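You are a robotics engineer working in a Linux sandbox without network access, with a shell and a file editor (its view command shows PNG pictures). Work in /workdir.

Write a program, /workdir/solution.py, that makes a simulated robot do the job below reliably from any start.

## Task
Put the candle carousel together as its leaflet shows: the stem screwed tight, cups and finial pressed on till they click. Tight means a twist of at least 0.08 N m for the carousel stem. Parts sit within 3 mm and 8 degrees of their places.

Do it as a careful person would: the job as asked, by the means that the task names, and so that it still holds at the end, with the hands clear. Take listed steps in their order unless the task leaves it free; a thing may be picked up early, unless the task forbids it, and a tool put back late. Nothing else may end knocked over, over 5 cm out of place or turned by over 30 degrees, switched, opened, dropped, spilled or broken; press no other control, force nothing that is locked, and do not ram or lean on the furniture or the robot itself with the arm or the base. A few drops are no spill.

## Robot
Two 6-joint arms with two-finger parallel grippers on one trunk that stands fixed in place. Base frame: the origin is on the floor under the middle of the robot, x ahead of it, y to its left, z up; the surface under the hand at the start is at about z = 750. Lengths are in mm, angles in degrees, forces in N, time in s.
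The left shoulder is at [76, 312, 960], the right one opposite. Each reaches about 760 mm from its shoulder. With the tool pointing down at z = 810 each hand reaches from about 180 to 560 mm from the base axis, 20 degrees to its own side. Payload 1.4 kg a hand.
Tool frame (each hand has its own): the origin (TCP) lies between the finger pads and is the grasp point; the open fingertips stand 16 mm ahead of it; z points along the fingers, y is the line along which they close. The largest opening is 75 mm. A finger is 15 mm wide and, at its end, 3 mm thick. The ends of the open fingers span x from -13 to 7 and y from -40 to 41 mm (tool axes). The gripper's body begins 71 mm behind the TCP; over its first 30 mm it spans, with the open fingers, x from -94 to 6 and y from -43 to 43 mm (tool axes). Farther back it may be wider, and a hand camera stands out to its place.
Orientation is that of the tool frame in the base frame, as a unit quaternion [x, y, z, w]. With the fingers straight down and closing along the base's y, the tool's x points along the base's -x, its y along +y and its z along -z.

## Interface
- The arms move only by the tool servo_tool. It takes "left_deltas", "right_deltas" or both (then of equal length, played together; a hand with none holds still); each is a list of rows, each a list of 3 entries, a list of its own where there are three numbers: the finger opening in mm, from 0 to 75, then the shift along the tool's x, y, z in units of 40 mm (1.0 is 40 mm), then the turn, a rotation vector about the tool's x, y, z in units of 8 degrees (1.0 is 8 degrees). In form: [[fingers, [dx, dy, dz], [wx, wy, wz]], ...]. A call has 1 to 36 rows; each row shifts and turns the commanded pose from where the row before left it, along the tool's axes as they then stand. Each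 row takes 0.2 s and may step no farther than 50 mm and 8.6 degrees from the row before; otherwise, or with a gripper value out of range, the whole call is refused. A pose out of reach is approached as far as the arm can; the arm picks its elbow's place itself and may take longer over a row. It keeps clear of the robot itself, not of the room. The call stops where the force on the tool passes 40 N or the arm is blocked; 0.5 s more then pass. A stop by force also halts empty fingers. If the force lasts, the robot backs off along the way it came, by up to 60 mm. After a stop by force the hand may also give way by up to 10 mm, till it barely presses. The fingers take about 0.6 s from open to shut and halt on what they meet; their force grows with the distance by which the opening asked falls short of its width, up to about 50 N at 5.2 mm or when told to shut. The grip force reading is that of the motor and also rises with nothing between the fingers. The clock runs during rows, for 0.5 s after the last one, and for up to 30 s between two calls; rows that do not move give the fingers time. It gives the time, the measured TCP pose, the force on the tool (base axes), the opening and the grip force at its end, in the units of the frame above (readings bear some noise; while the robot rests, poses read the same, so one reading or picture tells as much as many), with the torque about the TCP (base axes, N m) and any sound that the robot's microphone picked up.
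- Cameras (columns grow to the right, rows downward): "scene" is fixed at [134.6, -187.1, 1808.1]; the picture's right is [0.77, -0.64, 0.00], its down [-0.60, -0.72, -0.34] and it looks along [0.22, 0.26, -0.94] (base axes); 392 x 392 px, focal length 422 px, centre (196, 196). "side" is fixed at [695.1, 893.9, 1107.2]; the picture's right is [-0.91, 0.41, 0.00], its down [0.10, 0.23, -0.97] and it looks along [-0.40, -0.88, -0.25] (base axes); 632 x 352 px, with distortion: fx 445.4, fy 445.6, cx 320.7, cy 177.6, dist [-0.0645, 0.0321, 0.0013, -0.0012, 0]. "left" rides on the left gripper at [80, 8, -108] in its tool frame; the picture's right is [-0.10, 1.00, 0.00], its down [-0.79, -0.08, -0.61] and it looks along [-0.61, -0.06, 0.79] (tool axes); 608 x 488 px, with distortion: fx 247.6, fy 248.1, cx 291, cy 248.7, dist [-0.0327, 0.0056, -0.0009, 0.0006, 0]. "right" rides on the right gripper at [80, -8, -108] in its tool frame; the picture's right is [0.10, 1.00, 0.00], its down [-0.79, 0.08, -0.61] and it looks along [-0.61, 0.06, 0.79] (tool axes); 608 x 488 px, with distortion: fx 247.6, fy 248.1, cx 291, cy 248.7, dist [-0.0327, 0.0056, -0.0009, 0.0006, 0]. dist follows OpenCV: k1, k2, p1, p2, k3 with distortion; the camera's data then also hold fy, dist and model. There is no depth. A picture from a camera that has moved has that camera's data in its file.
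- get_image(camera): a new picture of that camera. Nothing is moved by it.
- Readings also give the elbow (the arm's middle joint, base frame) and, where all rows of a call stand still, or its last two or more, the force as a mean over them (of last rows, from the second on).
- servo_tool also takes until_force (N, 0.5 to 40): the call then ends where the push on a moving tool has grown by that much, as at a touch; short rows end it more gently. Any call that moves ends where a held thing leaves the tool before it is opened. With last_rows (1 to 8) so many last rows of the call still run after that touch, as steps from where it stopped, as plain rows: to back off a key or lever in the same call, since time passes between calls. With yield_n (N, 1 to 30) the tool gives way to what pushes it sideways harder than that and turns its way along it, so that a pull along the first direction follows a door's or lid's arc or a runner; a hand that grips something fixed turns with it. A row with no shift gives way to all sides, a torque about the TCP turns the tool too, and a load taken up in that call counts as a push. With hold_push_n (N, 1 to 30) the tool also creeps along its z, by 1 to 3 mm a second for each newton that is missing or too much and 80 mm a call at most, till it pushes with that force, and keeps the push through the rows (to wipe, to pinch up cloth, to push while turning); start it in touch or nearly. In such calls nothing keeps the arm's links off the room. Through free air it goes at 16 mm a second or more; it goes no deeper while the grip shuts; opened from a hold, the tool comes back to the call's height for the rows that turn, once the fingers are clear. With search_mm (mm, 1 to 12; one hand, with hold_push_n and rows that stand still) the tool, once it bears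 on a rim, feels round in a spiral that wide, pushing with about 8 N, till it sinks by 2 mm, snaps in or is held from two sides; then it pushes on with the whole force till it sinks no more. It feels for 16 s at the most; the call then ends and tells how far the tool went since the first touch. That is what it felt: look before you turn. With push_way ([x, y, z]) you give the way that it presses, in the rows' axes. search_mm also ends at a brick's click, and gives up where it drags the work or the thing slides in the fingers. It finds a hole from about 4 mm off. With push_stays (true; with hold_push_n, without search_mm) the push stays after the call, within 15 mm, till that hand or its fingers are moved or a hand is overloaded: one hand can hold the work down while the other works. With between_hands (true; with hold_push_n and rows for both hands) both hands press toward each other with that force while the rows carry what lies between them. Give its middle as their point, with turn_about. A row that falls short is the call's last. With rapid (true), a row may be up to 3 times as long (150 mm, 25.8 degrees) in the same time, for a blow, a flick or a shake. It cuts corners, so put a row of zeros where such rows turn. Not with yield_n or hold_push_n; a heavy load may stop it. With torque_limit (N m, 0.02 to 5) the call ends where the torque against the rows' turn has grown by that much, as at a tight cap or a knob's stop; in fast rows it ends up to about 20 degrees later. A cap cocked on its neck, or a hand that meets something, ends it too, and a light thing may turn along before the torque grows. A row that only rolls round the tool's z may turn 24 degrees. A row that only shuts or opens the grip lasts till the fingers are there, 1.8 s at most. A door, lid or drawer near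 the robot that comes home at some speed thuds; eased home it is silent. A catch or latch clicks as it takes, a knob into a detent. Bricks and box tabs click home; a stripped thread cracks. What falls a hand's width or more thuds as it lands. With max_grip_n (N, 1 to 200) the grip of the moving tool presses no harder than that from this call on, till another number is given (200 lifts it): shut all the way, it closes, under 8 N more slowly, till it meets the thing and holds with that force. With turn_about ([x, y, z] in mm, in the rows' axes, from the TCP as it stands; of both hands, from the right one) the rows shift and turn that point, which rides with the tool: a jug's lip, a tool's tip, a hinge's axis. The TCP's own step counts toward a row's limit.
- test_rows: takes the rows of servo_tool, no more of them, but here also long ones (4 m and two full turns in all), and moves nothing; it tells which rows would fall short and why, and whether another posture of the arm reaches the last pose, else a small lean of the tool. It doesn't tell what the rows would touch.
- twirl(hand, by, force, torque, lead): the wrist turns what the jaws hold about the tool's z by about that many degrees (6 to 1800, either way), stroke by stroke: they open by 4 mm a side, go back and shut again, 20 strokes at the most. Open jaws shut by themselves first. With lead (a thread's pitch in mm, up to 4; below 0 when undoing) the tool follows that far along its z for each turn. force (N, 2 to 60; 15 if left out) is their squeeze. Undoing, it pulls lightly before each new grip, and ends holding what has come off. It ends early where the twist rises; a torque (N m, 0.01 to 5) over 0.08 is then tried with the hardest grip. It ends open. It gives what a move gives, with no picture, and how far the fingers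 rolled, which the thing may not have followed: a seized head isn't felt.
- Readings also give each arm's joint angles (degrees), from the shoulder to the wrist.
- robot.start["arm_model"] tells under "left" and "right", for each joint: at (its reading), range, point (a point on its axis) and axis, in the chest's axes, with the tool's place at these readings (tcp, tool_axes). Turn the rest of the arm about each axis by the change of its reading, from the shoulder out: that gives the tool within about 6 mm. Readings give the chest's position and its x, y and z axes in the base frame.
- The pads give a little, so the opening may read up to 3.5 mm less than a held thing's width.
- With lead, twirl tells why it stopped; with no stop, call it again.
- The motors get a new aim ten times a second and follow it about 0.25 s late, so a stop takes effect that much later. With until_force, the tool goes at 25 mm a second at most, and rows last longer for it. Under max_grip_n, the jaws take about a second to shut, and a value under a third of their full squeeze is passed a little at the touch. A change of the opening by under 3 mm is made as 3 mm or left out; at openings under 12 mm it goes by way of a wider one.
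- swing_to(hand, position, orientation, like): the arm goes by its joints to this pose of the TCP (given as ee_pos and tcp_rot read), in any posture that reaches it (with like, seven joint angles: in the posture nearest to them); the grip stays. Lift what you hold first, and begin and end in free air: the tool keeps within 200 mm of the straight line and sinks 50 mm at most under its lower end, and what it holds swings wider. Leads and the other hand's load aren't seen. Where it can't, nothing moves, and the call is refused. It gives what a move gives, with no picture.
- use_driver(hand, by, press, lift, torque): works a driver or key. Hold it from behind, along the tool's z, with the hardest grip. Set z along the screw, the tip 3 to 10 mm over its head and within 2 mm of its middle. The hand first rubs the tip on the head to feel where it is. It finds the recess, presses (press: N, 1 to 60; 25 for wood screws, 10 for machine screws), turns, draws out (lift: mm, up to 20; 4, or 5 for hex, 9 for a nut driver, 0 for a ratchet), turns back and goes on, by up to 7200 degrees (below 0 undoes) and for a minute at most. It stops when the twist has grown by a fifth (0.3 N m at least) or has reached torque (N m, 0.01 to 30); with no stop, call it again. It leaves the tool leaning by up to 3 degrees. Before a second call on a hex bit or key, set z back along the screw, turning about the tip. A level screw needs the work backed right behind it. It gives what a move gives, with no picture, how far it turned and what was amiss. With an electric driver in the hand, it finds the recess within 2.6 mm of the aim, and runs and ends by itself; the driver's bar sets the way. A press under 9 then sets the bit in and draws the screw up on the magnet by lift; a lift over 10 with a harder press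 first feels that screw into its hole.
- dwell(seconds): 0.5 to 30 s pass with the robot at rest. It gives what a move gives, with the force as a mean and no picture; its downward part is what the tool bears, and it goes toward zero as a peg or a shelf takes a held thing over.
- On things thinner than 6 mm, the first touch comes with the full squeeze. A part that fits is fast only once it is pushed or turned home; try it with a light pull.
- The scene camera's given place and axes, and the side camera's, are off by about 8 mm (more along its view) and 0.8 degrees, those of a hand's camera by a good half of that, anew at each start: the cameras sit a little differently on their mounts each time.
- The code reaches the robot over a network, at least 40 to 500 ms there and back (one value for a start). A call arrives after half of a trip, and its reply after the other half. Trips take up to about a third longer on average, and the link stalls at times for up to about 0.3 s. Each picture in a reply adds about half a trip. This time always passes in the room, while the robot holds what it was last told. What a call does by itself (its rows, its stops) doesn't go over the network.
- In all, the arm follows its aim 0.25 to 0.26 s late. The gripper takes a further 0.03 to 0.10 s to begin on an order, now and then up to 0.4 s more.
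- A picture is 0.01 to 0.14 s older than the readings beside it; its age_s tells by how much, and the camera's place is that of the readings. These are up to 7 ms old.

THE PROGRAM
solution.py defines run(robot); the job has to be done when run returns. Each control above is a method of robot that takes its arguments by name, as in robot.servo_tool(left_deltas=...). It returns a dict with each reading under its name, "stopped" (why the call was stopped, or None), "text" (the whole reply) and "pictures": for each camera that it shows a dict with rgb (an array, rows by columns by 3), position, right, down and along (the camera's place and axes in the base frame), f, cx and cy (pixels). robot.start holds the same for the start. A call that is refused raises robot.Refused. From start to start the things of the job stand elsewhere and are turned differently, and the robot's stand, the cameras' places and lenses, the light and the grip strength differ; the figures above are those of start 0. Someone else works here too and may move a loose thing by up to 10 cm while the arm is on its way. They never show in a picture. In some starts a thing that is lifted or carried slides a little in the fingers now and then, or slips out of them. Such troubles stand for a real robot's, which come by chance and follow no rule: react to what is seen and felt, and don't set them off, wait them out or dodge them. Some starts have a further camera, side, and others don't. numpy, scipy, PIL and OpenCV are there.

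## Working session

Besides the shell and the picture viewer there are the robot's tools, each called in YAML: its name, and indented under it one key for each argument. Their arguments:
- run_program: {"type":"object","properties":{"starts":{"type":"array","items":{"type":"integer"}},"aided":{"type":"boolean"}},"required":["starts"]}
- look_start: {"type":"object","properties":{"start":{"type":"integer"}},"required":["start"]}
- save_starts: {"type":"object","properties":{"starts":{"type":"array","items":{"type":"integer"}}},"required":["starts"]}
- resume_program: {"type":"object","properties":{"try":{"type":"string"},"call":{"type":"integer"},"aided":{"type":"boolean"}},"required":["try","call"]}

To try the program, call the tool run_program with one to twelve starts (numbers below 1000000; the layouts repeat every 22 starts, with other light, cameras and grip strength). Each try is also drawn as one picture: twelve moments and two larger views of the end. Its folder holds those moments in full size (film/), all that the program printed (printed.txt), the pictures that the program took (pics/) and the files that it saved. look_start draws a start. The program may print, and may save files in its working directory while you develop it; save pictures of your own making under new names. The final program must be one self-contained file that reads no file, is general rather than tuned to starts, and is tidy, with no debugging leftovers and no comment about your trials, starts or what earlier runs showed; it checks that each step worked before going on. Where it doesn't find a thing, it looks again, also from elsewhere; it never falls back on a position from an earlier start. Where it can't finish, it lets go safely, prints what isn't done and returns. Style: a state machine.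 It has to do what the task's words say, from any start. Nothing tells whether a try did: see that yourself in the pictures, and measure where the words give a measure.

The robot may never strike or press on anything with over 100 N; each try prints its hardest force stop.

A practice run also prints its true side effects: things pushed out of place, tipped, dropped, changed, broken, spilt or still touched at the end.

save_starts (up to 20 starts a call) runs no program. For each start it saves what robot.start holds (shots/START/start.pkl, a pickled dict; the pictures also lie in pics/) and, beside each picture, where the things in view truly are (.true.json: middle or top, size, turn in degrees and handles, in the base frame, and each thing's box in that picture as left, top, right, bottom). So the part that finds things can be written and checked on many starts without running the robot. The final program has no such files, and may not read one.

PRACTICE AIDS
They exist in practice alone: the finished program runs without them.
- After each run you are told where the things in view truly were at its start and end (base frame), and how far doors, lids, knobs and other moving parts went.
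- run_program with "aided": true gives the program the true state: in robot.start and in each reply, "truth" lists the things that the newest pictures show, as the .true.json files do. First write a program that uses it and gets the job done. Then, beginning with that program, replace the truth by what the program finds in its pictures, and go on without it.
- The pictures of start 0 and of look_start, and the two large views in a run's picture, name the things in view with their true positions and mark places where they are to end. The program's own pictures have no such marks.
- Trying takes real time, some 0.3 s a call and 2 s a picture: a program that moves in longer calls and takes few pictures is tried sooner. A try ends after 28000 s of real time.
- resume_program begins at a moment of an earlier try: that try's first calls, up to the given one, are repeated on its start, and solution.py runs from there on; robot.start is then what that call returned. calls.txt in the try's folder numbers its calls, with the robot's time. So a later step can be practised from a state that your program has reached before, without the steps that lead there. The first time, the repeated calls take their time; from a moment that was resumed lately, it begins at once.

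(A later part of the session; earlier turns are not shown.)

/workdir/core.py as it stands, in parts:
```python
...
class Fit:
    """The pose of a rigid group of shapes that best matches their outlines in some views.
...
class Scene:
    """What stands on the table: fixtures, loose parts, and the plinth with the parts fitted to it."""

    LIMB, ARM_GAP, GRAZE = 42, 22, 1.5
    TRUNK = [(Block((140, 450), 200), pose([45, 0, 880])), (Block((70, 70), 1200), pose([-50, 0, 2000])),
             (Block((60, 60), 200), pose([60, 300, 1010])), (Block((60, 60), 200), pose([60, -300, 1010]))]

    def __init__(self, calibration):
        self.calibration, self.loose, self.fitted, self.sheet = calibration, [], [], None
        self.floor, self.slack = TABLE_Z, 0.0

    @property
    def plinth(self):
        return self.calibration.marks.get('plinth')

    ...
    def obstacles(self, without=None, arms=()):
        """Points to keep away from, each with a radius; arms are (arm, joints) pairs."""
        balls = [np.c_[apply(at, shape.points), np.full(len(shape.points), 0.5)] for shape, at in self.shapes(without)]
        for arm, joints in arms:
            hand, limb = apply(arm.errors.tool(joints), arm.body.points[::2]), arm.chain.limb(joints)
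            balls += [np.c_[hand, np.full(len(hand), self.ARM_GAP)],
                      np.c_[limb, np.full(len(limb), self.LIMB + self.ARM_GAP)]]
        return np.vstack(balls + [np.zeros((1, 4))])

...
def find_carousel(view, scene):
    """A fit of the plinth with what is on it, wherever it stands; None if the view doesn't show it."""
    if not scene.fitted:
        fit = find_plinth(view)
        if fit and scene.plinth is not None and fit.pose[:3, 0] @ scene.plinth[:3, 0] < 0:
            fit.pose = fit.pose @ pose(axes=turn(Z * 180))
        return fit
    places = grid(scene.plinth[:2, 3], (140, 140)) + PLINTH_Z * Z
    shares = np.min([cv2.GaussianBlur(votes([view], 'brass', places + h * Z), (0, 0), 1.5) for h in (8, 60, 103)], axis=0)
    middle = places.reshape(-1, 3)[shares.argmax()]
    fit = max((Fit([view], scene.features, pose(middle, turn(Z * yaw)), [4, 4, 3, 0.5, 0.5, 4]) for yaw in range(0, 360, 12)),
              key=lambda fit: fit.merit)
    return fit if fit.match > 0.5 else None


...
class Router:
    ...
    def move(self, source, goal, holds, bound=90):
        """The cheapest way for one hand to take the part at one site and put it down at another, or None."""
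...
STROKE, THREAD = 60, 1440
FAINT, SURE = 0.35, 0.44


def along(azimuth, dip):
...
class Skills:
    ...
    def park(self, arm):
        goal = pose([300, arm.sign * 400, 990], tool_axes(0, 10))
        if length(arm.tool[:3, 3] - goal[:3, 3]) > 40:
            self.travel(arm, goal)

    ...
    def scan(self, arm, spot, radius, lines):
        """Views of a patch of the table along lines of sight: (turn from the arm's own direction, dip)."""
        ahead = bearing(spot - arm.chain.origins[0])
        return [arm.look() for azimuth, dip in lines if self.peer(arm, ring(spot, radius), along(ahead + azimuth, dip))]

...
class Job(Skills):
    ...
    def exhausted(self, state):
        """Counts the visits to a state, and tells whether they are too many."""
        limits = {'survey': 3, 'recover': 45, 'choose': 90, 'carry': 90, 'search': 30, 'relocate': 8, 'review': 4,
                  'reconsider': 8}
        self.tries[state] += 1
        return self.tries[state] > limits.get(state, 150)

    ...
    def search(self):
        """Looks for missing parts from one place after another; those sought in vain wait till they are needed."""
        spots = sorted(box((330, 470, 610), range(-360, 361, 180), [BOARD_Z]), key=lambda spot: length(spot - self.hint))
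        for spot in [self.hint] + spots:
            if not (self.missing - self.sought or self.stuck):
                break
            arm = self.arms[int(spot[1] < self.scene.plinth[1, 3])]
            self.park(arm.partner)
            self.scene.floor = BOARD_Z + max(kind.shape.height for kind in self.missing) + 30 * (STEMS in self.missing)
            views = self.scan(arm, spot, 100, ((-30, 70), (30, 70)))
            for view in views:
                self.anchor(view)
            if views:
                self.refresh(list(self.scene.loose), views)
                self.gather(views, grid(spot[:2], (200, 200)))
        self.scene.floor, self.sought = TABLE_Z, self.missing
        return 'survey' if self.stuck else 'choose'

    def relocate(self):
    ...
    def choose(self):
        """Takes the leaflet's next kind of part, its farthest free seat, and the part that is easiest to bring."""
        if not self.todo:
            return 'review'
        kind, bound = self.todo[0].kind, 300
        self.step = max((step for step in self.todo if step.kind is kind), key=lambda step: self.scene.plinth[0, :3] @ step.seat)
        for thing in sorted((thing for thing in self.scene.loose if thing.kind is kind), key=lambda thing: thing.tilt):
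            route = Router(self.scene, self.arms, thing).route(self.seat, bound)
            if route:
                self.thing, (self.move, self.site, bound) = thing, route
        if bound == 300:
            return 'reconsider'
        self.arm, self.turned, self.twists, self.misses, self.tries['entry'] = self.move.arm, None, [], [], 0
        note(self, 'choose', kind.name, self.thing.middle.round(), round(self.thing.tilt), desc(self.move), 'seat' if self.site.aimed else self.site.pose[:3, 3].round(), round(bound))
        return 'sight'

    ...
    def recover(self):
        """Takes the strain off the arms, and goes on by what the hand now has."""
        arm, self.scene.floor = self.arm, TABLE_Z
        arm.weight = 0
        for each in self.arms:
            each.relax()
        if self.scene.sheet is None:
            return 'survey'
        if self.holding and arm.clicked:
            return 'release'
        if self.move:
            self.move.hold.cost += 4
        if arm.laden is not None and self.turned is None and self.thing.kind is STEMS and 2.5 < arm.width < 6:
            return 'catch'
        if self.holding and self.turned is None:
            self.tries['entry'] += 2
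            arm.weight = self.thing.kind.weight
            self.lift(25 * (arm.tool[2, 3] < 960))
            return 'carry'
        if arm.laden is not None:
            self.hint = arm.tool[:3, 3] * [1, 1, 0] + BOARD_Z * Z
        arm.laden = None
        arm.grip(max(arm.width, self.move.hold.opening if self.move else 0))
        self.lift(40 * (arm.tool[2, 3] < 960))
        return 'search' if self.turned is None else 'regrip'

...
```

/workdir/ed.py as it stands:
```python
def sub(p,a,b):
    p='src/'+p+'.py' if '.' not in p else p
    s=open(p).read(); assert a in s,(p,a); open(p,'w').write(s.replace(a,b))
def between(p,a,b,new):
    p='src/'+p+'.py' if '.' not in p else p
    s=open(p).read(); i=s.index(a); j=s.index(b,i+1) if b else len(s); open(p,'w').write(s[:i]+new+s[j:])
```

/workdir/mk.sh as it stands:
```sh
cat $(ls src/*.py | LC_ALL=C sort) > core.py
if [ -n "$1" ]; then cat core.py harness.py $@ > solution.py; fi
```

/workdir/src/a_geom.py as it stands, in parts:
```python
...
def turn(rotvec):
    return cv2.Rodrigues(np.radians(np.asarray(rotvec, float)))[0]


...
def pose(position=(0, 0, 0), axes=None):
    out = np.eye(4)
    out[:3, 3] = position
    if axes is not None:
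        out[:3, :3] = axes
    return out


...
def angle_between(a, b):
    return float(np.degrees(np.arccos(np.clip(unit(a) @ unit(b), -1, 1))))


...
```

```bash
cd /workdir; for s in 100 81 67 68; do echo "=== $s"; grep " turned \| tight " runs/037_start$s/out.txt | tail -9 | cut -c1-150; done; cat src/e_calib.py; cat harness.py x11.py x12.py
```

```text
=== 100
295 turned 1404 0.71 [  0.01 176.92] T [553, -59, 841] 15 0 P [553, -59] -90
297 turned 1416 0.74 [  0.01 176.81] T [553, -59, 841] 4 0 P [553, -59] -90
299 turned 1428 0.65 [  0.08 176.79] T [553, -59, 841] -8 0 P [553, -59] -90
301 turned 1440 0.62 [  0.09 176.73] T [553, -59, 841] -19 0 P [553, -59] -90
308 turned 1452 0.65 [  0.06 176.7 ] T [553, -59, 841] -30 0 P [553, -59] -90
310 turned 1464 0.64 [  0.38 176.63] T [553, -59, 841] -33 0 P [553, -59] -90
312 turned 1476 0.68 [  0.3 175.4] T [553, -59, 841] -34 0 P [553, -59] -92
314 turned 1488 0.67 [  0.27 175.3 ] T [553, -59, 841] -34 0 P [553, -59] -92
316 tight m [0.93 0.68 0.65] miss [ 0.78  0.2  -1.11] lean [-0.53  0.15] own [-1.6 -1.6  0.3] T [553, -59, 841] -34 0 P [553, -59] -92
=== 81
268 turned 1380 0.78 [  0.08 177.47] T [490, -50, 841] 74 0 P [490, -50] -90
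276 turned 1392 0.76 [  0.   177.63] T [490, -50, 841] 62 0 P [490, -50] -90
278 turned 1404 0.79 [  0.   177.57] T [490, -50, 841] 51 0 P [490, -50] -90
280 turned 1416 0.77 [  0.   177.55] T [490, -50, 841] 39 0 P [490, -50] -90
282 turned 1428 0.74 [  0.09 177.56] T [490, -50, 841] 27 0 P [490, -50] -90
284 turned 1440 0.75 [  0.08 177.57] T [490, -50, 841] 16 0 P [490, -50] -90
291 turned 1452 0.79 [  0.35 177.07] T [489, -50, 841] 8 0 P [489, -50] -91
293 turned 1464 0.74 [  0.35 175.  ] T [488, -51, 841] 6 0 P [488, -51] -93
295 tight m [0.85 0.74 0.69] miss [-0.14  0.03 -0.16] lean [-0.08 -0.27] own [ 0.  -2.7 -0.4] T [488, -51, 841] 6 0 P [488, -51] -93
=== 67
298 turned 1380 0.76 [  -0.01 -178.15] T [496, 41, 841] 59 0 P [496, 41] -88
310 turned 1392 0.75 [   0.01 -178.14] T [496, 41, 841] 47 0 P [496, 41] -88
312 turned 1404 0.75 [   0.07 -178.15] T [496, 41, 841] 35 0 P [496, 41] -88
314 turned 1416 0.77 [   0.05 -178.14] T [496, 41, 841] 23 0 P [496, 41] -88
316 turned 1428 0.67 [   0.12 -178.17] T [496, 41, 841] 11 0 P [496, 41] -88
318 turned 1440 0.7 [   0.17 -178.34] T [496, 41, 841] 1 0 P [496, 41] -88
325 turned 1452 0.72 [   0.36 -179.75] T [495, 41, 841] -8 0 P [495, 41] -90
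327 turned 1464 0.73 [  0.38 175.79] T [492, 41, 841] -12 0 P [492, 41] -94
329 tight m [0.91 0.78 0.64] miss [ 0.29  0.29 -0.77] lean [-0.07 -0.19] own [ 1.1 -3.7 -0.5] T [492, 41, 841] -12 0 P [492, 41] -94
=== 68
277 turned 1380 0.71 [0.   1.06] T [484, 51, 841] 65 0 P [484, 51] -90
285 turned 1392 0.7 [-0.03  1.13] T [484, 51, 841] 53 0 P [484, 51] -90
287 turned 1404 0.7 [0.04 1.14] T [484, 51, 841] 41 0 P [484, 51] -90
289 turned 1416 0.76 [-0.05  1.14] T [484, 51, 841] 29 0 P [484, 51] -90
291 turned 1428 0.69 [0.07 1.08] T [484, 51, 841] 18 0 P [484, 51] -90
293 turned 1440 0.71 [0.15 1.1 ] T [484, 51, 841] 7 0 P [484, 51] -90
300 turned 1452 0.76 [ 0.23 -0.66] T [483, 50, 841] 0 0 P [483, 50] -92
302 turned 1464 0.72 [ 0.16 -3.15] T [481, 49, 841] -3 0 P [481, 49] -95
304 tight m [0.87 0.68 0.66] miss [ 0.2   0.19 -0.55] lean [ 0.17 -0.32] own [ 0.8 -3.2 -0.3] T [481, 49, 841] -3 0 P [481, 49] -95
# ---------------------------------------------------------------- calibration

class Calibration:
    """A Kalman filter over both arms' errors and the poses of three landmarks: the plinth and the boards."""

    NOISE = np.array([0.3, 0.3, 0.3, 0.15, 0.15, 0.1])
    SLOTS = {'left': slice(0, 18), 'right': slice(18, 36), 'plinth': slice(36, 42),
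             'candle board': slice(42, 48), 'trimmings board': slice(48, 54)}

    def __init__(self, arms):
        self.arms, self.marks = arms, {}
        self.cover = np.diag(np.r_[Errors.SPREAD, Errors.SPREAD, np.tile([0, 0, 0.4, 0.05, 0.05, 0], 3)] ** 2)

    def loosen(self, mark, shift, yaw):
        entries = self.SLOTS[mark].start + np.array([0, 1, 5])
        self.cover[entries, entries] += np.array([shift, shift, yaw], float) ** 2

    def place(self, mark, at, height):
        """Starts afresh with a landmark near a pose."""
        self.marks[mark] = pose(np.r_[at[:2, 3], height], turn(Z * bearing(at[:3, 0])))
        self.loosen(mark, 50, 20)

    def see_fingers(self, arm, views):
        """Learns the camera's mount from the open fingers in some of its pictures."""
        mount = nudged(arm.errors.mount, arm.errors.values[12:])
        fit = Fit([View(view.picture, mount) for view in views], [(Fingers(75), pose())], pose(),
                  [8, 8, 8, 0.6, 0.6, 0.6], reaches=(16, 12, 8, 5, 3, 2, 2), search=False)
        if fit.match > 0.6:
            seen = inverse(mount) @ fit.pose
            self.update(arm, 'plinth', fit.seen / len(views), 1.5 * self.NOISE,
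                        lambda values, _: twist_between(pose(), nudged(arm.errors.mount, values[12:]) @ seen))

    def see(self, view, mark, fit):
        """Learns from the fit of a landmark in a view."""
        arm, seen = view.arm, inverse(view.camera) @ fit.pose
        self.cover[self.SLOTS[arm.side], self.SLOTS[arm.side]][:6, :6] += 0.03 ** 2 * np.eye(6)
        self.update(arm, mark, fit.seen, self.NOISE * (1 if mark == 'plinth' else 2.5),
                    lambda values, at: twist_between(at, arm.errors.camera(view.links, values) @ seen))
        view.camera = arm.errors.camera(view.links)

    def update(self, arm, mark, information, noise, mismatch):
        own, other, steps = self.SLOTS[arm.side], self.SLOTS[mark], np.eye(len(self.cover))
        noise = np.linalg.inv(information / 4 + 1e-4 * np.eye(6)) + np.diag(noise ** 2)
        miss = lambda d: mismatch(arm.errors.values + d[own], nudged(self.marks.get(mark, pose()), d[other]))
        change, rates = np.zeros(len(steps)), np.zeros((6, len(steps)))
        for _ in range(3):
            now = miss(change)
            for i in np.r_[own, other]:
                rates[:, i] = (miss(change + 0.01 * steps[i]) - now) / 0.01
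            gain = self.cover @ rates.T @ np.linalg.inv(rates @ self.cover @ rates.T + noise)
            change = gain @ (rates @ change - now)
        keep = steps - gain @ rates
        self.cover = keep @ self.cover @ keep.T + gain @ noise @ gain.T
        for each in self.arms:
            each.errors.values = each.errors.values + change[self.SLOTS[each.side]]
        self.marks = {name: nudged(at, change[self.SLOTS[name]]) for name, at in self.marks.items()}


import pickle,traceback,sys,time
np.set_printoptions(precision=2,suppress=True,linewidth=220)
LOG=[]
class Spy:
    def __init__(s,robot): s.r=robot; s.start=robot.start; s.Refused=robot.Refused; s.n=0; s.k=0; s.truth=robot.start.get('truth')
    def __getattr__(s,name):
        f=getattr(s.r,name)
        def call(**kw):
            r=f(**kw); s.n+=1
            if r.get('truth'): s.truth=r['truth']
            CALLS.append((s.n,name,kw,{k:v for k,v in r.items() if k!='pictures'}))
            if name=='get_image': r['pictures'][kw['camera']]['k']=s.k; s.k+=1
            return r
        return call
CALLS=[]
def head(r): return ' | '.join(l for l in r['text'].split('\n') if not l.startswith(('left joints','right joints','left_','right_','chest','t:')))
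def run(robot):
    out=sys.stdout; sys.stdout=open('out.txt','w',buffering=1)
    try: experiment(Spy(robot))
    except Exception: traceback.print_exc(file=sys.stdout); print('CRASH',file=out)
    finally:
        pickle.dump(LOG,open('log.pkl','wb')); pickle.dump((None,CALLS),open('calls.pkl','wb')); sys.stdout=out
STOP=lambda job,state:job.robot.n>1300 or job.tries['search']>14 or job.tries['recover']>8
STOP=lambda job,state:job.robot.n>1700 or job.tries['survey']>1 or job.tries['recover']>20
class Dropper(Job):
    dropped=None; pending=False
    def carry(self):
        if self.dropped is None: self.dropped=set()
        rng=np.random.default_rng(int(abs(self.robot.start['left_ee_pos'][0])*10)+self.robot.n)
        count=sum(t.kind is self.step.kind for t in self.scene.fitted)
        key=self.step.kind.name+str(count//2)
        if self.step.kind is CUPS and count==1 and 'moved' not in self.dropped and self.site.aimed:
            self.dropped.add('moved'); M=self.calibration.marks; M['plinth']=nudged(M['plinth'],np.r_[35*heading(rng.uniform(0,360)),0,0,12]); note(self,'DROP plinth shifted')
        if key not in self.dropped and not self.move.hold.crude:
            self.dropped.add(key); self.pending=rng.uniform(0.05,0.45) if self.step.kind is not STEMS else 1e-3
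        return Job.carry(self)
    def travel(self,arm,goal):
        if self.pending and arm is self.arm:
            f,self.pending=self.pending,False
            way=np.array([arm.links]+self.planner.way(arm,goal)); s=np.r_[0,np.cumsum(np.abs(np.diff(way,axis=0)).max(axis=1)+1e-6)]
            stop=np.array([np.interp(f*s[-1],s,way[:,j]) for j in range(6)])
            arm.steer(list(way[1:][s[1:]<f*s[-1]])+[stop])
            arm.grip(self.move.hold.opening); arm.grip(0)
            note(self,'DROP',self.step.kind.name,apply(arm.tool,self.held[:3,3]).round(),arm.width)
            raise Trouble('test drop')
        return Job.travel(self,arm,goal)
def experiment(robot):
    try: Dropper(robot).run()
    except SystemExit: pass
    print('end cpu',time.process_time())
```

```bash
cd /workdir; export OMP_NUM_THREADS=1; python - <<'E'
from ed import *
sub('f_scene',"LIMB, ARM_GAP, GRAZE = 42, 22, 1.5","LIMB, ARM_GAP, LIMB_GAP, GRAZE = 42, 22, 38, 1.5")
sub('f_scene',"np.full(len(limb), self.LIMB + self.ARM_GAP)","np.full(len(limb), self.LIMB + self.LIMB_GAP)")
sub('fz_find',"""              key=lambda fit: fit.merit)
    return fit if""","""              key=lambda fit: fit.merit - angle_between(fit.pose[:3, 0], scene.plinth[:3, 0]) / 2000)
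    return fit if""")
sub('fz_find',"""    fit = max((Fit([view], scene.features, pose(middle, turn(Z * yaw)), [4, 4, 3, 0.5, 0.5, 4]) for yaw in range(0, 360, 12)),
              key=""","""    fits = [Fit([view], scene.features, pose(middle, turn(Z * yaw)), [4, 4, 3, 0.5, 0.5, 4]) for yaw in range(0, 360, 12)]
    fit = max(fits, key=""")
sub('h_job',"""FAINT, SURE = 0.35, 0.44
""","""FAINT, SURE = 0.35, 0.44
SEARCH_LINES = (((-30, 70), (30, 70)), ((-60, 50), (0, 90), (60, 50)), ((-20, 45), (20, 45), (0, 80)))
""")
sub('h_job',"views = self.scan(arm, spot, 100, ((-30, 70), (30, 70)))","views = self.scan(arm, spot, 100, SEARCH_LINES[self.tries['widen']])")
sub('h_job',"""        return 'survey' if self.stuck else 'choose'
""","""        return 'widen' if self.stuck else 'choose'

    def widen(self):
        \"\"\"With the next part not found anywhere, looks again along other lines; before the first part, starts afresh.\"\"\"
        return 'search' if self.scene.fitted else 'survey'
""")
sub('h_job',"""        limits = {'survey': 3, 'recover': 45, 'choose': 90, 'carry': 90, 'search': 30, 'relocate': 8, 'review': 4,
                  'reconsider': 8}""","""        limits = {'survey': 4, 'search': 45, 'widen': len(SEARCH_LINES) - 1, 'relocate': 8, 'choose': 90,
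                  'reconsider': 8, 'carry': 90, 'recover': 45, 'review': 4}""")
sub('h_job',"""        self.arm, self.turned, self.twists, self.misses, self.tries['entry'] = self.move.arm, None, [], [], 0
""","""        self.arm, self.turned, self.twists, self.misses = self.move.arm, None, [], []
        self.tries['entry'] = self.tries['widen'] = 0
""")
sub('h_job',"""        if self.move:
            self.move.hold.cost += 4
""","""        if self.move:
            self.move.hold.cost += 4
        if self.turned is None:
            with contextlib.suppress(Trouble):
                self.park(arm.partner)
""")
E
sh mk.sh aid.py x11.py; python -c "import core"; cat src/a_geom.py | sed -n 1,30p
```

```text
"""Puts the candle carousel together as its leaflet shows.

Lengths are in mm, angles in degrees, poses are 4 x 4 matrices in the base frame.
"""
import collections
import contextlib
import functools
import heapq
import itertools

import cv2
import numpy as np
from scipy.spatial import ConvexHull
from scipy.spatial.distance import cdist
from scipy.spatial.transform import Rotation

# ---------------------------------------------------------------- geometry

X, Y, Z = np.eye(3)
ORIGIN = np.zeros(3)


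def unit(v):
    v = np.asarray(v, float)
    return v / np.maximum(np.linalg.norm(v, axis=-1, keepdims=True), 1e-12)


def length(v):
    return float(np.linalg.norm(v))
```

run_program:
  starts: [122,101,102,103,104,105,106,107,108,109]
  aided: true

```text
start 122: the program ran to its end; ended at 1959 s after 858 calls; force stops 0; side effects: none; picture: runs/038_start122/film.png
truly, at the start (base frame, mm): carousel plinth middle [553.0, -59.0, 766.0], turned -90.0 degrees; carousel candle middle [472.0, 225.0, 798.0], turned 90.0 degrees; carousel candle middle [562.0, 225.0, 798.0], turned 90.0 degrees; carousel candle middle [472.0, 275.0, 798.0], turned 90.0 degrees; carousel candle middle [562.0, 275.0, 798.0], turned 90.0 degrees; wooden fir tree middle [383.0, -210.0, 763.0], turned -86.0 degrees; wooden fir tree middle [396.0, -314.0, 763.0], turned -81.0 degrees; vane wheel middle [542.0, -243.0, 776.0], turned 2.0 degrees; candle cup middle [504.0, 61.0, 765.0], turned 173.0 degrees; candle cup middle [563.0, 117.0, 780.0], turned -95.0 degrees; candle cup middle [451.0, 182.0, 780.0], turned -51.0 degrees; candle cup middle [557.0, 170.0, 780.0], turned 90.0 degrees; carousel stem middle [477.0, -375.0, 836.0], turned -90.0 degrees; finial middle [603.0, -337.0, 758.0], turned -148.0 degrees; trimmings board middle [517.0, -295.0, 762.0], turned -180.0 degrees; blue gym shorts middle [420.0, 648.0, 785.0], its own corners (two of the hem, then the upper outer ends) [[451.0, 691.0, 755.0], [353.0, 671.0, 755.0], [354.0, 709.0, 774.0], [430.0, 758.0, 756.0]], the middle of its top edge [334.0, 646.0, 807.0], 21% lying open
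truly, at the end (base frame, mm): carousel plinth middle [553.0, -59.0, 766.0], turned -91.0 degrees; carousel candle middle [600.0, -108.0, 815.0], turned 90.0 degrees; carousel candle middle [504.0, -106.0, 815.0], turned 54.0 degrees; carousel candle middle [507.0, -10.0, 815.0], turned 66.0 degrees; carousel candle middle [603.0, -12.0, 815.0], turned 56.0 degrees; wooden fir tree middle [555.0, 10.0, 799.0], turned -20.0 degrees; wooden fir tree middle [551.0, -129.0, 799.0], turned 67.0 degrees; vane wheel middle [554.0, -59.0, 891.0], turned 37.0 degrees; candle cup middle [504.0, -106.0, 784.0], turned -16.0 degrees; candle cup middle [602.0, -12.0, 784.0], turned -140.0 degrees; candle cup middle [600.0, -108.0, 784.0], turned -74.0 degrees; candle cup middle [506.0, -10.0, 784.0], turned 69.0 degrees; carousel stem middle [553.0, -59.0, 841.0], turned -24.0 degrees; finial middle [636.0, -327.0, 758.0], turned -178.0 degrees; candle board middle [517.0, 195.0, 767.0], turned 0.0 degrees; candle carousel leaflet middle [807.0, -49.0, 883.0], turned -90.0 degrees

start 101: the program ran to its end; ended at 1874 s after 753 calls; force stops 0; side effects: none; picture: runs/038_start101/film.png
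truly, at the start (base frame, mm): carousel plinth middle [484.0, 50.0, 766.0], turned -90.0 degrees; carousel candle middle [422.0, 325.0, 798.0], turned 90.0 degrees; carousel candle middle [512.0, 325.0, 798.0], turned 90.0 degrees; carousel candle middle [422.0, 375.0, 798.0], turned 90.0 degrees; carousel candle middle [512.0, 375.0, 798.0], turned 90.0 degrees; wooden fir tree middle [482.0, -233.0, 795.0], turned -57.0 degrees; wooden fir tree middle [427.0, -225.0, 795.0], turned -90.0 degrees; vane wheel middle [476.0, -114.0, 776.0], turned 85.0 degrees; candle cup middle [444.0, 170.0, 766.0], turned 9.0 degrees; candle cup middle [507.0, 210.0, 780.0], turned 90.0 degrees; candle cup middle [428.0, 237.0, 780.0], turned -104.0 degrees; candle cup middle [507.0, 270.0, 780.0], turned 90.0 degrees; carousel stem middle [427.0, -275.0, 836.0], turned -90.0 degrees; finial middle [581.0, -235.0, 758.0], turned 21.0 degrees; blue gym shorts middle [370.0, 748.0, 785.0], its own corners (two of the hem, then the upper outer ends) [[401.0, 791.0, 755.0], [303.0, 771.0, 755.0], [304.0, 809.0, 774.0], [380.0, 858.0, 756.0]], the middle of its top edge [284.0, 746.0, 807.0], 21% lying open; shallow washing basket middle [360.0, 740.0, 772.0], turned 0.0 degrees
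truly, at the end (base frame, mm): carousel plinth middle [483.0, 49.0, 766.0], turned -93.0 degrees; carousel candle middle [529.0, -1.0, 815.0], turned 54.0 degrees; carousel candle middle [433.0, 3.0, 815.0], turned 43.0 degrees; carousel candle middle [533.0, 96.0, 815.0], turned 44.0 degrees; carousel candle middle [437.0, 100.0, 815.0], turned 46.0 degrees; wooden fir tree middle [480.0, -21.0, 799.0], turned -22.0 degrees; wooden fir tree middle [486.0, 119.0, 799.0], turned -76.0 degrees; vane wheel middle [483.0, 50.0, 891.0], turned 98.0 degrees; candle cup middle [528.0, -1.0, 784.0], turned -149.0 degrees; candle cup middle [437.0, 100.0, 784.0], turned -89.0 degrees; candle cup middle [533.0, 95.0, 784.0], turned -154.0 degrees; candle cup middle [432.0, 4.0, 784.0], turned 10.0 degrees; carousel stem middle [483.0, 49.0, 841.0], turned -46.0 degrees; finial middle [483.0, 49.0, 917.0], turned 23.0 degrees; candle board middle [467.0, 295.0, 767.0], turned 0.0 degrees; trimmings board middle [467.0, -195.0, 762.0], turned 180.0 degrees

start 102: the program ran to its end; ended at 1988 s after 875 calls; force stops 0; side effects: none; picture: runs/038_start102/film.png
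truly, at the start (base frame, mm): carousel plinth middle [552.0, 53.0, 766.0], turned -177.0 degrees; carousel candle middle [472.0, 325.0, 798.0], turned 90.0 degrees; carousel candle middle [562.0, 325.0, 798.0], turned 90.0 degrees; carousel candle middle [472.0, 375.0, 798.0], turned 90.0 degrees; carousel candle middle [562.0, 375.0, 798.0], turned 90.0 degrees; wooden fir tree middle [557.0, -275.0, 795.0], turned -90.0 degrees; wooden fir tree middle [477.0, -225.0, 795.0], turned -90.0 degrees; vane wheel middle [497.0, -119.0, 776.0], turned -89.0 degrees; candle cup middle [456.0, 203.0, 780.0], turned 126.0 degrees; candle cup middle [557.0, 210.0, 780.0], turned 90.0 degrees; candle cup middle [477.0, 270.0, 780.0], turned 90.0 degrees; candle cup middle [557.0, 270.0, 780.0], turned 90.0 degrees; carousel stem middle [477.0, -275.0, 836.0], turned -90.0 degrees; finial middle [586.0, -190.0, 774.0], turned 116.0 degrees; blue gym shorts middle [420.0, 748.0, 785.0], its own corners (two of the hem, then the upper outer ends) [[451.0, 791.0, 755.0], [353.0, 771.0, 755.0], [354.0, 809.0, 774.0], [430.0, 858.0, 756.0]], the middle of its top edge [334.0, 746.0, 807.0], 21% lying open; shallow washing basket middle [410.0, 740.0, 772.0], turned 0.0 degrees
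truly, at the end (base frame, mm): carousel plinth middle [552.0, 56.0, 766.0], turned 178.0 degrees; carousel candle middle [599.0, 7.0, 815.0], turned 100.0 degrees; carousel candle middle [504.0, 9.0, 815.0], turned 60.0 degrees; carousel candle middle [602.0, 103.0, 815.0], turned 39.0 degrees; carousel candle middle [506.0, 105.0, 815.0], turned 49.0 degrees; wooden fir tree middle [483.0, 58.0, 799.0], turned -52.0 degrees; wooden fir tree middle [623.0, 54.0, 799.0], turned -114.0 degrees; vane wheel middle [553.0, 56.0, 891.0], turned -75.0 degrees; candle cup middle [602.0, 103.0, 784.0], turned 93.0 degrees; candle cup middle [503.0, 10.0, 784.0], turned 72.0 degrees; candle cup middle [599.0, 7.0, 784.0], turned 107.0 degrees; candle cup middle [506.0, 106.0, 784.0], turned -80.0 degrees; carousel stem middle [552.0, 56.0, 841.0], turned -23.0 degrees; finial middle [552.0, 56.0, 917.0], turned 129.0 degrees; candle board middle [517.0, 295.0, 767.0], turned 0.0 degrees; trimmings board middle [517.0, -195.0, 762.0], turned 180.0 degrees

start 103: the program ran to its end; ended at 2391 s after 1012 calls; force stops 0; side effects: none; picture: runs/038_start103/film.png
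truly, at the start (base frame, mm): carousel plinth middle [490.0, -50.0, 766.0], turned -90.0 degrees; carousel candle middle [472.0, 225.0, 798.0], turned 90.0 degrees; carousel candle middle [562.0, 225.0, 798.0], turned 90.0 degrees; carousel candle middle [472.0, 275.0, 798.0], turned 90.0 degrees; carousel candle middle [562.0, 275.0, 798.0], turned 90.0 degrees; wooden fir tree middle [654.0, -298.0, 763.0], turned 95.0 degrees; wooden fir tree middle [477.0, -325.0, 795.0], turned -90.0 degrees; vane wheel middle [517.0, -245.0, 776.0], turned -90.0 degrees; candle cup middle [493.0, 105.0, 780.0], turned -120.0 degrees; candle cup middle [557.0, 110.0, 780.0], turned 90.0 degrees; candle cup middle [477.0, 170.0, 780.0], turned 90.0 degrees; candle cup middle [557.0, 170.0, 780.0], turned 90.0 degrees; carousel stem middle [477.0, -375.0, 836.0], turned -90.0 degrees; finial middle [614.0, -288.0, 758.0], turned 35.0 degrees; blue gym shorts middle [420.0, 648.0, 785.0], its own corners (two of the hem, then the upper outer ends) [[451.0, 691.0, 755.0], [353.0, 671.0, 755.0], [354.0, 709.0, 774.0], [430.0, 758.0, 756.0]], the middle of its top edge [334.0, 646.0, 807.0], 21% lying open; shallow washing basket middle [410.0, 640.0, 772.0], turned 0.0 degrees
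truly, at the end (base frame, mm): carousel plinth middle [449.0, -21.0, 766.0], turned -48.0 degrees; carousel candle middle [517.0, -24.0, 815.0], turned 117.0 degrees; carousel candle middle [452.0, 47.0, 815.0], turned 67.0 degrees; carousel candle middle [381.0, -18.0, 815.0], turned 88.0 degrees; carousel candle middle [446.0, -89.0, 815.0], turned 71.0 degrees; wooden fir tree middle [496.0, -73.0, 799.0], turned 109.0 degrees; wooden fir tree middle [402.0, 31.0, 799.0], turned -59.0 degrees; vane wheel middle [449.0, -22.0, 891.0], turned 82.0 degrees; candle cup middle [452.0, 46.0, 784.0], turned -91.0 degrees; candle cup middle [446.0, -89.0, 784.0], turned 104.0 degrees; candle cup middle [517.0, -25.0, 784.0], turned 104.0 degrees; candle cup middle [381.0, -18.0, 784.0], turned -32.0 degrees; carousel stem middle [449.0, -21.0, 841.0], turned 51.0 degrees; finial middle [614.0, -288.0, 758.0], turned 34.0 degrees; trimmings board middle [517.0, -295.0, 762.0], turned 180.0 degrees; blue gym shorts middle [420.0, 648.0, 785.0], its own corners (two of the hem, then the upper outer ends) [[451.0, 691.0, 755.0], [353.0, 671.0, 755.0], [354.0, 709.0, 774.0], [430.0, 758.0, 756.0]], the middle of its top edge [334.0, 646.0, 807.0], 21% lying open

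start 104: the program ran to its end; ended at 2295 s after 889 calls; force stops 0; side effects: none; picture: runs/038_start104/film.png
truly, at the start (base frame, mm): carousel plinth middle [518.0, 49.0, 766.0], turned -80.0 degrees; carousel candle middle [422.0, 325.0, 798.0], turned 90.0 degrees; carousel candle middle [512.0, 325.0, 798.0], turned 90.0 degrees; carousel candle middle [422.0, 375.0, 798.0], turned 90.0 degrees; carousel candle middle [512.0, 375.0, 798.0], turned 90.0 degrees; wooden fir tree middle [507.0, -275.0, 795.0], turned -90.0 degrees; wooden fir tree middle [427.0, -225.0, 795.0], turned -90.0 degrees; vane wheel middle [467.0, -145.0, 776.0], turned -90.0 degrees; candle cup middle [427.0, 210.0, 780.0], turned 90.0 degrees; candle cup middle [473.0, 206.0, 780.0], turned -171.0 degrees; candle cup middle [427.0, 270.0, 780.0], turned 90.0 degrees; candle cup middle [507.0, 270.0, 780.0], turned 90.0 degrees; carousel stem middle [427.0, -275.0, 836.0], turned -90.0 degrees; finial middle [379.0, -238.0, 758.0], turned -171.0 degrees; trimmings board middle [467.0, -195.0, 762.0], turned -180.0 degrees; candle board middle [467.0, 295.0, 767.0], turned 0.0 degrees
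truly, at the end (base frame, mm): carousel plinth middle [518.0, 48.0, 766.0], turned -83.0 degrees; carousel candle middle [477.0, -5.0, 815.0], turned 48.0 degrees; carousel candle middle [560.0, 102.0, 815.0], turned 59.0 degrees; carousel candle middle [465.0, 90.0, 815.0], turned 108.0 degrees; carousel candle middle [571.0, 7.0, 815.0], turned 43.0 degrees; wooden fir tree middle [509.0, 118.0, 799.0], turned -91.0 degrees; wooden fir tree middle [527.0, -21.0, 799.0], turned -91.0 degrees; vane wheel middle [519.0, 49.0, 891.0], turned -62.0 degrees; candle cup middle [572.0, 7.0, 784.0], turned 91.0 degrees; candle cup middle [559.0, 102.0, 784.0], turned 19.0 degrees; candle cup middle [476.0, -5.0, 784.0], turned -3.0 degrees; candle cup middle [464.0, 90.0, 784.0], turned -101.0 degrees; carousel stem middle [518.0, 48.0, 841.0], turned -13.0 degrees; finial middle [518.0, 48.0, 917.0], turned 124.0 degrees; candle board middle [467.0, 295.0, 767.0], turned 0.0 degrees; trimmings board middle [472.0, -193.0, 762.0], turned -179.0 degrees

start 105: the program ran to its end; ended at 1860 s after 868 calls; force stops 0; side effects: none; picture: runs/038_start105/film.png
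truly, at the start (base frame, mm): carousel plinth middle [554.0, -48.0, 766.0], turned -85.0 degrees; carousel candle middle [472.0, 225.0, 798.0], turned 90.0 degrees; carousel candle middle [562.0, 225.0, 798.0], turned 90.0 degrees; carousel candle middle [472.0, 275.0, 798.0], turned 90.0 degrees; carousel candle middle [562.0, 275.0, 798.0], turned 90.0 degrees; wooden fir tree middle [568.0, -370.0, 795.0], turned -60.0 degrees; wooden fir tree middle [477.0, -325.0, 795.0], turned -90.0 degrees; vane wheel middle [517.0, -245.0, 776.0], turned -90.0 degrees; candle cup middle [491.0, 172.0, 780.0], turned 77.0 degrees; candle cup middle [557.0, 110.0, 780.0], turned 90.0 degrees; candle cup middle [416.0, 155.0, 764.0], turned -155.0 degrees; candle cup middle [556.0, 180.0, 780.0], turned 136.0 degrees; carousel stem middle [477.0, -375.0, 836.0], turned -90.0 degrees; finial middle [516.0, -339.0, 774.0], turned -94.0 degrees; blue gym shorts middle [420.0, 648.0, 785.0], its own corners (two of the hem, then the upper outer ends) [[451.0, 691.0, 755.0], [353.0, 671.0, 755.0], [354.0, 709.0, 774.0], [430.0, 758.0, 756.0]], the middle of its top edge [334.0, 646.0, 807.0], 21% lying open; shallow washing basket middle [410.0, 640.0, 772.0], turned 0.0 degrees
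truly, at the end (base frame, mm): carousel plinth middle [555.0, -48.0, 766.0], turned -85.0 degrees; carousel candle middle [607.0, -91.0, 815.0], turned 100.0 degrees; carousel candle middle [511.0, -100.0, 815.0], turned 56.0 degrees; carousel candle middle [504.0, -4.0, 815.0], turned 65.0 degrees; carousel candle middle [599.0, 4.0, 815.0], turned 52.0 degrees; wooden fir tree middle [560.0, -118.0, 799.0], turned -45.0 degrees; wooden fir tree middle [549.0, 21.0, 799.0], turned -93.0 degrees; vane wheel middle [556.0, -48.0, 891.0], turned -55.0 degrees; candle cup middle [607.0, -92.0, 784.0], turned 68.0 degrees; candle cup middle [599.0, 4.0, 784.0], turned 75.0 degrees; candle cup middle [503.0, -4.0, 784.0], turned 57.0 degrees; candle cup middle [511.0, -100.0, 784.0], turned 103.0 degrees; carousel stem middle [555.0, -48.0, 841.0], turned -5.0 degrees; finial middle [555.0, -48.0, 917.0], turned -154.0 degrees; trimmings board middle [517.0, -295.0, 762.0], turned 180.0 degrees; blue gym shorts middle [420.0, 648.0, 785.0], its own corners (two of the hem, then the upper outer ends) [[451.0, 691.0, 755.0], [353.0, 671.0, 755.0], [354.0, 709.0, 774.0], [430.0, 758.0, 756.0]], the middle of its top edge [334.0, 646.0, 807.0], 21% lying open

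start 106: the program ran to its end; ended at 2020 s after 887 calls; force stops 0; side effects: none; picture: runs/038_start106/film.png
truly, at the start (base frame, mm): carousel plinth middle [471.0, 95.0, 766.0], turned 179.0 degrees; carousel candle middle [471.0, 380.0, 798.0], turned 91.0 degrees; carousel candle middle [561.0, 382.0, 798.0], turned 91.0 degrees; carousel candle middle [470.0, 430.0, 798.0], turned 91.0 degrees; carousel candle middle [560.0, 432.0, 798.0], turned 91.0 degrees; wooden fir tree middle [642.0, -49.0, 763.0], turned 91.0 degrees; wooden fir tree middle [513.0, -159.0, 795.0], turned 111.0 degrees; vane wheel middle [493.0, -71.0, 776.0], turned -3.0 degrees; candle cup middle [500.0, 267.0, 780.0], turned 175.0 degrees; candle cup middle [555.0, 243.0, 780.0], turned 67.0 degrees; candle cup middle [428.0, 265.0, 766.0], turned -110.0 degrees; candle cup middle [558.0, 327.0, 780.0], turned 91.0 degrees; carousel stem middle [477.0, -225.0, 836.0], turned -90.0 degrees; finial middle [605.0, -258.0, 758.0], turned -162.0 degrees; trimmings board middle [517.0, -145.0, 762.0], turned -180.0 degrees; candle board middle [517.0, 351.0, 767.0], turned 1.0 degrees
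truly, at the end (base frame, mm): carousel plinth middle [471.0, 95.0, 766.0], turned 177.0 degrees; carousel candle middle [516.0, 45.0, 815.0], turned 38.0 degrees; carousel candle middle [421.0, 50.0, 815.0], turned 48.0 degrees; carousel candle middle [522.0, 140.0, 815.0], turned 99.0 degrees; carousel candle middle [426.0, 145.0, 815.0], turned 68.0 degrees; wooden fir tree middle [401.0, 99.0, 799.0], turned -171.0 degrees; wooden fir tree middle [540.0, 91.0, 799.0], turned 68.0 degrees; vane wheel middle [471.0, 95.0, 891.0], turned 1.0 degrees; candle cup middle [521.0, 140.0, 784.0], turned 2.0 degrees; candle cup middle [516.0, 44.0, 784.0], turned -174.0 degrees; candle cup middle [420.0, 50.0, 784.0], turned 135.0 degrees; candle cup middle [425.0, 145.0, 784.0], turned -83.0 degrees; carousel stem middle [471.0, 95.0, 841.0], turned -33.0 degrees; finial middle [471.0, 95.0, 917.0], turned 13.0 degrees; candle board middle [517.0, 351.0, 767.0], turned 1.0 degrees; trimmings board middle [517.0, -145.0, 762.0], turned 180.0 degrees

start 107: the program ran to its end; ended at 2075 s after 849 calls; force stops 0; side effects: none; picture: runs/038_start107/film.png
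truly, at the start (base frame, mm): carousel plinth middle [490.0, 116.0, 766.0], turned -167.0 degrees; carousel candle middle [467.0, 393.0, 798.0], turned 94.0 degrees; carousel candle middle [557.0, 399.0, 798.0], turned 94.0 degrees; carousel candle middle [464.0, 443.0, 798.0], turned 94.0 degrees; carousel candle middle [554.0, 449.0, 798.0], turned 94.0 degrees; wooden fir tree middle [530.0, -216.0, 795.0], turned -143.0 degrees; wooden fir tree middle [477.0, -175.0, 795.0], turned -90.0 degrees; vane wheel middle [517.0, -95.0, 776.0], turned -90.0 degrees; candle cup middle [474.0, 260.0, 780.0], turned 13.0 degrees; candle cup middle [505.0, 329.0, 780.0], turned 103.0 degrees; candle cup middle [453.0, 341.0, 780.0], turned 96.0 degrees; candle cup middle [555.0, 344.0, 780.0], turned 94.0 degrees; carousel stem middle [477.0, -225.0, 836.0], turned -90.0 degrees; finial middle [583.0, -191.0, 774.0], turned 39.0 degrees; candle board middle [514.0, 366.0, 767.0], turned 4.0 degrees; trimmings board middle [517.0, -145.0, 762.0], turned -180.0 degrees
truly, at the end (base frame, mm): carousel plinth middle [491.0, 109.0, 766.0], turned -174.0 degrees; carousel candle middle [544.0, 67.0, 815.0], turned 118.0 degrees; carousel candle middle [439.0, 152.0, 815.0], turned 68.0 degrees; carousel candle middle [534.0, 162.0, 815.0], turned 39.0 degrees; carousel candle middle [448.0, 56.0, 815.0], turned 58.0 degrees; wooden fir tree middle [422.0, 102.0, 799.0], turned -119.0 degrees; wooden fir tree middle [560.0, 116.0, 799.0], turned -126.0 degrees; vane wheel middle [492.0, 109.0, 891.0], turned -63.0 degrees; candle cup middle [534.0, 162.0, 784.0], turned 18.0 degrees; candle cup middle [544.0, 66.0, 784.0], turned 88.0 degrees; candle cup middle [448.0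, 56.0, 784.0], turned -60.0 degrees; candle cup middle [438.0, 152.0, 784.0], turned -79.0 degrees; carousel stem middle [491.0, 109.0, 841.0], turned -15.0 degrees; finial middle [491.0, 109.0, 917.0], turned 176.0 degrees; candle board middle [514.0, 366.0, 767.0], turned 4.0 degrees; trimmings board middle [517.0, -145.0, 762.0], turned 180.0 degrees

start 108: the program ran to its end; ended at 2041 s after 885 calls; force stops 0; side effects: none; picture: runs/038_start108/film.png
truly, at the start (base frame, mm): carousel plinth middle [534.0, 0.0, 766.0], turned -90.0 degrees; carousel candle middle [472.0, 275.0, 798.0], turned 90.0 degrees; carousel candle middle [562.0, 275.0, 798.0], turned 90.0 degrees; carousel candle middle [472.0, 325.0, 798.0], turned 90.0 degrees; carousel candle middle [562.0, 325.0, 798.0], turned 90.0 degrees; wooden fir tree middle [557.0, -325.0, 795.0], turned -90.0 degrees; wooden fir tree middle [477.0, -275.0, 795.0], turned -90.0 degrees; vane wheel middle [472.0, -177.0, 776.0], turned -23.0 degrees; candle cup middle [477.0, 160.0, 780.0], turned 90.0 degrees; candle cup middle [540.0, 120.0, 766.0], turned -178.0 degrees; candle cup middle [507.0, 222.0, 780.0], turned 94.0 degrees; candle cup middle [557.0, 220.0, 780.0], turned 90.0 degrees; carousel stem middle [477.0, -325.0, 836.0], turned -90.0 degrees; finial middle [576.0, -272.0, 774.0], turned 106.0 degrees; blue gym shorts middle [420.0, 698.0, 785.0], its own corners (two of the hem, then the upper outer ends) [[451.0, 741.0, 755.0], [353.0, 721.0, 755.0], [354.0, 759.0, 774.0], [430.0, 808.0, 756.0]], the middle of its top edge [334.0, 696.0, 807.0], 21% lying open; shallow washing basket middle [410.0, 690.0, 772.0], turned 0.0 degrees
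truly, at the end (base frame, mm): carousel plinth middle [524.0, -2.0, 766.0], turned -102.0 degrees; carousel candle middle [561.0, -59.0, 815.0], turned 79.0 degrees; carousel candle middle [488.0, 55.0, 815.0], turned 68.0 degrees; carousel candle middle [468.0, -39.0, 815.0], turned 58.0 degrees; carousel candle middle [582.0, 34.0, 815.0], turned 49.0 degrees; wooden fir tree middle [539.0, 66.0, 799.0], turned -71.0 degrees; wooden fir tree middle [510.0, -71.0, 799.0], turned -42.0 degrees; vane wheel middle [524.0, -3.0, 891.0], turned 23.0 degrees; candle cup middle [581.0, 34.0, 784.0], turned 69.0 degrees; candle cup middle [488.0, 55.0, 784.0], turned 1.0 degrees; candle cup middle [467.0, -39.0, 784.0], turned 1.0 degrees; candle cup middle [561.0, -60.0, 784.0], turned 75.0 degrees; carousel stem middle [524.0, -2.0, 841.0], turned 165.0 degrees; finial middle [524.0, -2.0, 917.0], turned -145.0 degrees; candle board middle [517.0, 245.0, 767.0], turned 0.0 degrees; trimmings board middle [517.0, -245.0, 762.0], turned 180.0 degrees

start 109: the program ran to its end; ended at 1708 s after 810 calls; force stops 0; side effects: none; picture: runs/038_start109/film.png
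truly, at the start (base frame, mm): carousel plinth middle [516.0, -51.0, 766.0], turned -85.0 degrees; carousel candle middle [422.0, 225.0, 798.0], turned 90.0 degrees; carousel candle middle [512.0, 225.0, 798.0], turned 90.0 degrees; carousel candle middle [422.0, 275.0, 798.0], turned 90.0 degrees; carousel candle middle [512.0, 275.0, 798.0], turned 90.0 degrees; wooden fir tree middle [487.0, -374.0, 795.0], turned -169.0 degrees; wooden fir tree middle [352.0, -277.0, 763.0], turned -89.0 degrees; vane wheel middle [473.0, -223.0, 776.0], turned 177.0 degrees; candle cup middle [377.0, 113.0, 766.0], turned 130.0 degrees; candle cup middle [473.0, 109.0, 780.0], turned 93.0 degrees; candle cup middle [427.0, 170.0, 780.0], turned 90.0 degrees; candle cup middle [507.0, 170.0, 780.0], turned 90.0 degrees; carousel stem middle [427.0, -375.0, 836.0], turned -90.0 degrees; finial middle [507.0, -325.0, 781.0], turned -90.0 degrees; blue gym shorts middle [370.0, 648.0, 785.0], its own corners (two of the hem, then the upper outer ends) [[401.0, 691.0, 755.0], [303.0, 671.0, 755.0], [304.0, 709.0, 774.0], [380.0, 758.0, 756.0]], the middle of its top edge [284.0, 646.0, 807.0], 21% lying open; shallow washing basket middle [360.0, 640.0, 772.0], turned 0.0 degrees
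truly, at the end (base frame, mm): carousel plinth middle [512.0, -51.0, 766.0], turned -91.0 degrees; carousel candle middle [560.0, -99.0, 815.0], turned 88.0 degrees; carousel candle middle [562.0, -4.0, 815.0], turned 48.0 degrees; carousel candle middle [464.0, -97.0, 815.0], turned 38.0 degrees; carousel candle middle [466.0, -2.0, 815.0], turned 57.0 degrees; wooden fir tree middle [514.0, 19.0, 799.0], turned -170.0 degrees; wooden fir tree middle [511.0, -122.0, 799.0], turned 64.0 degrees; vane wheel middle [513.0, -50.0, 891.0], turned -178.0 degrees; candle cup middle [559.0, -100.0, 784.0], turned 63.0 degrees; candle cup middle [561.0, -4.0, 784.0], turned 71.0 degrees; candle cup middle [465.0, -2.0, 784.0], turned -88.0 degrees; candle cup middle [463.0, -98.0, 784.0], turned 37.0 degrees; carousel stem middle [512.0, -51.0, 841.0], turned -19.0 degrees; finial middle [512.0, -51.0, 917.0], turned -41.0 degrees; trimmings board middle [467.0, -295.0, 762.0], turned -180.0 degrees; blue gym shorts middle [370.0, 648.0, 785.0], its own corners (two of the hem, then the upper outer ends) [[401.0, 691.0, 755.0], [303.0, 671.0, 755.0], [304.0, 709.0, 774.0], [380.0, 758.0, 756.0]], the middle of its top edge [284.0, 646.0, 807.0], 21% lying open
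```

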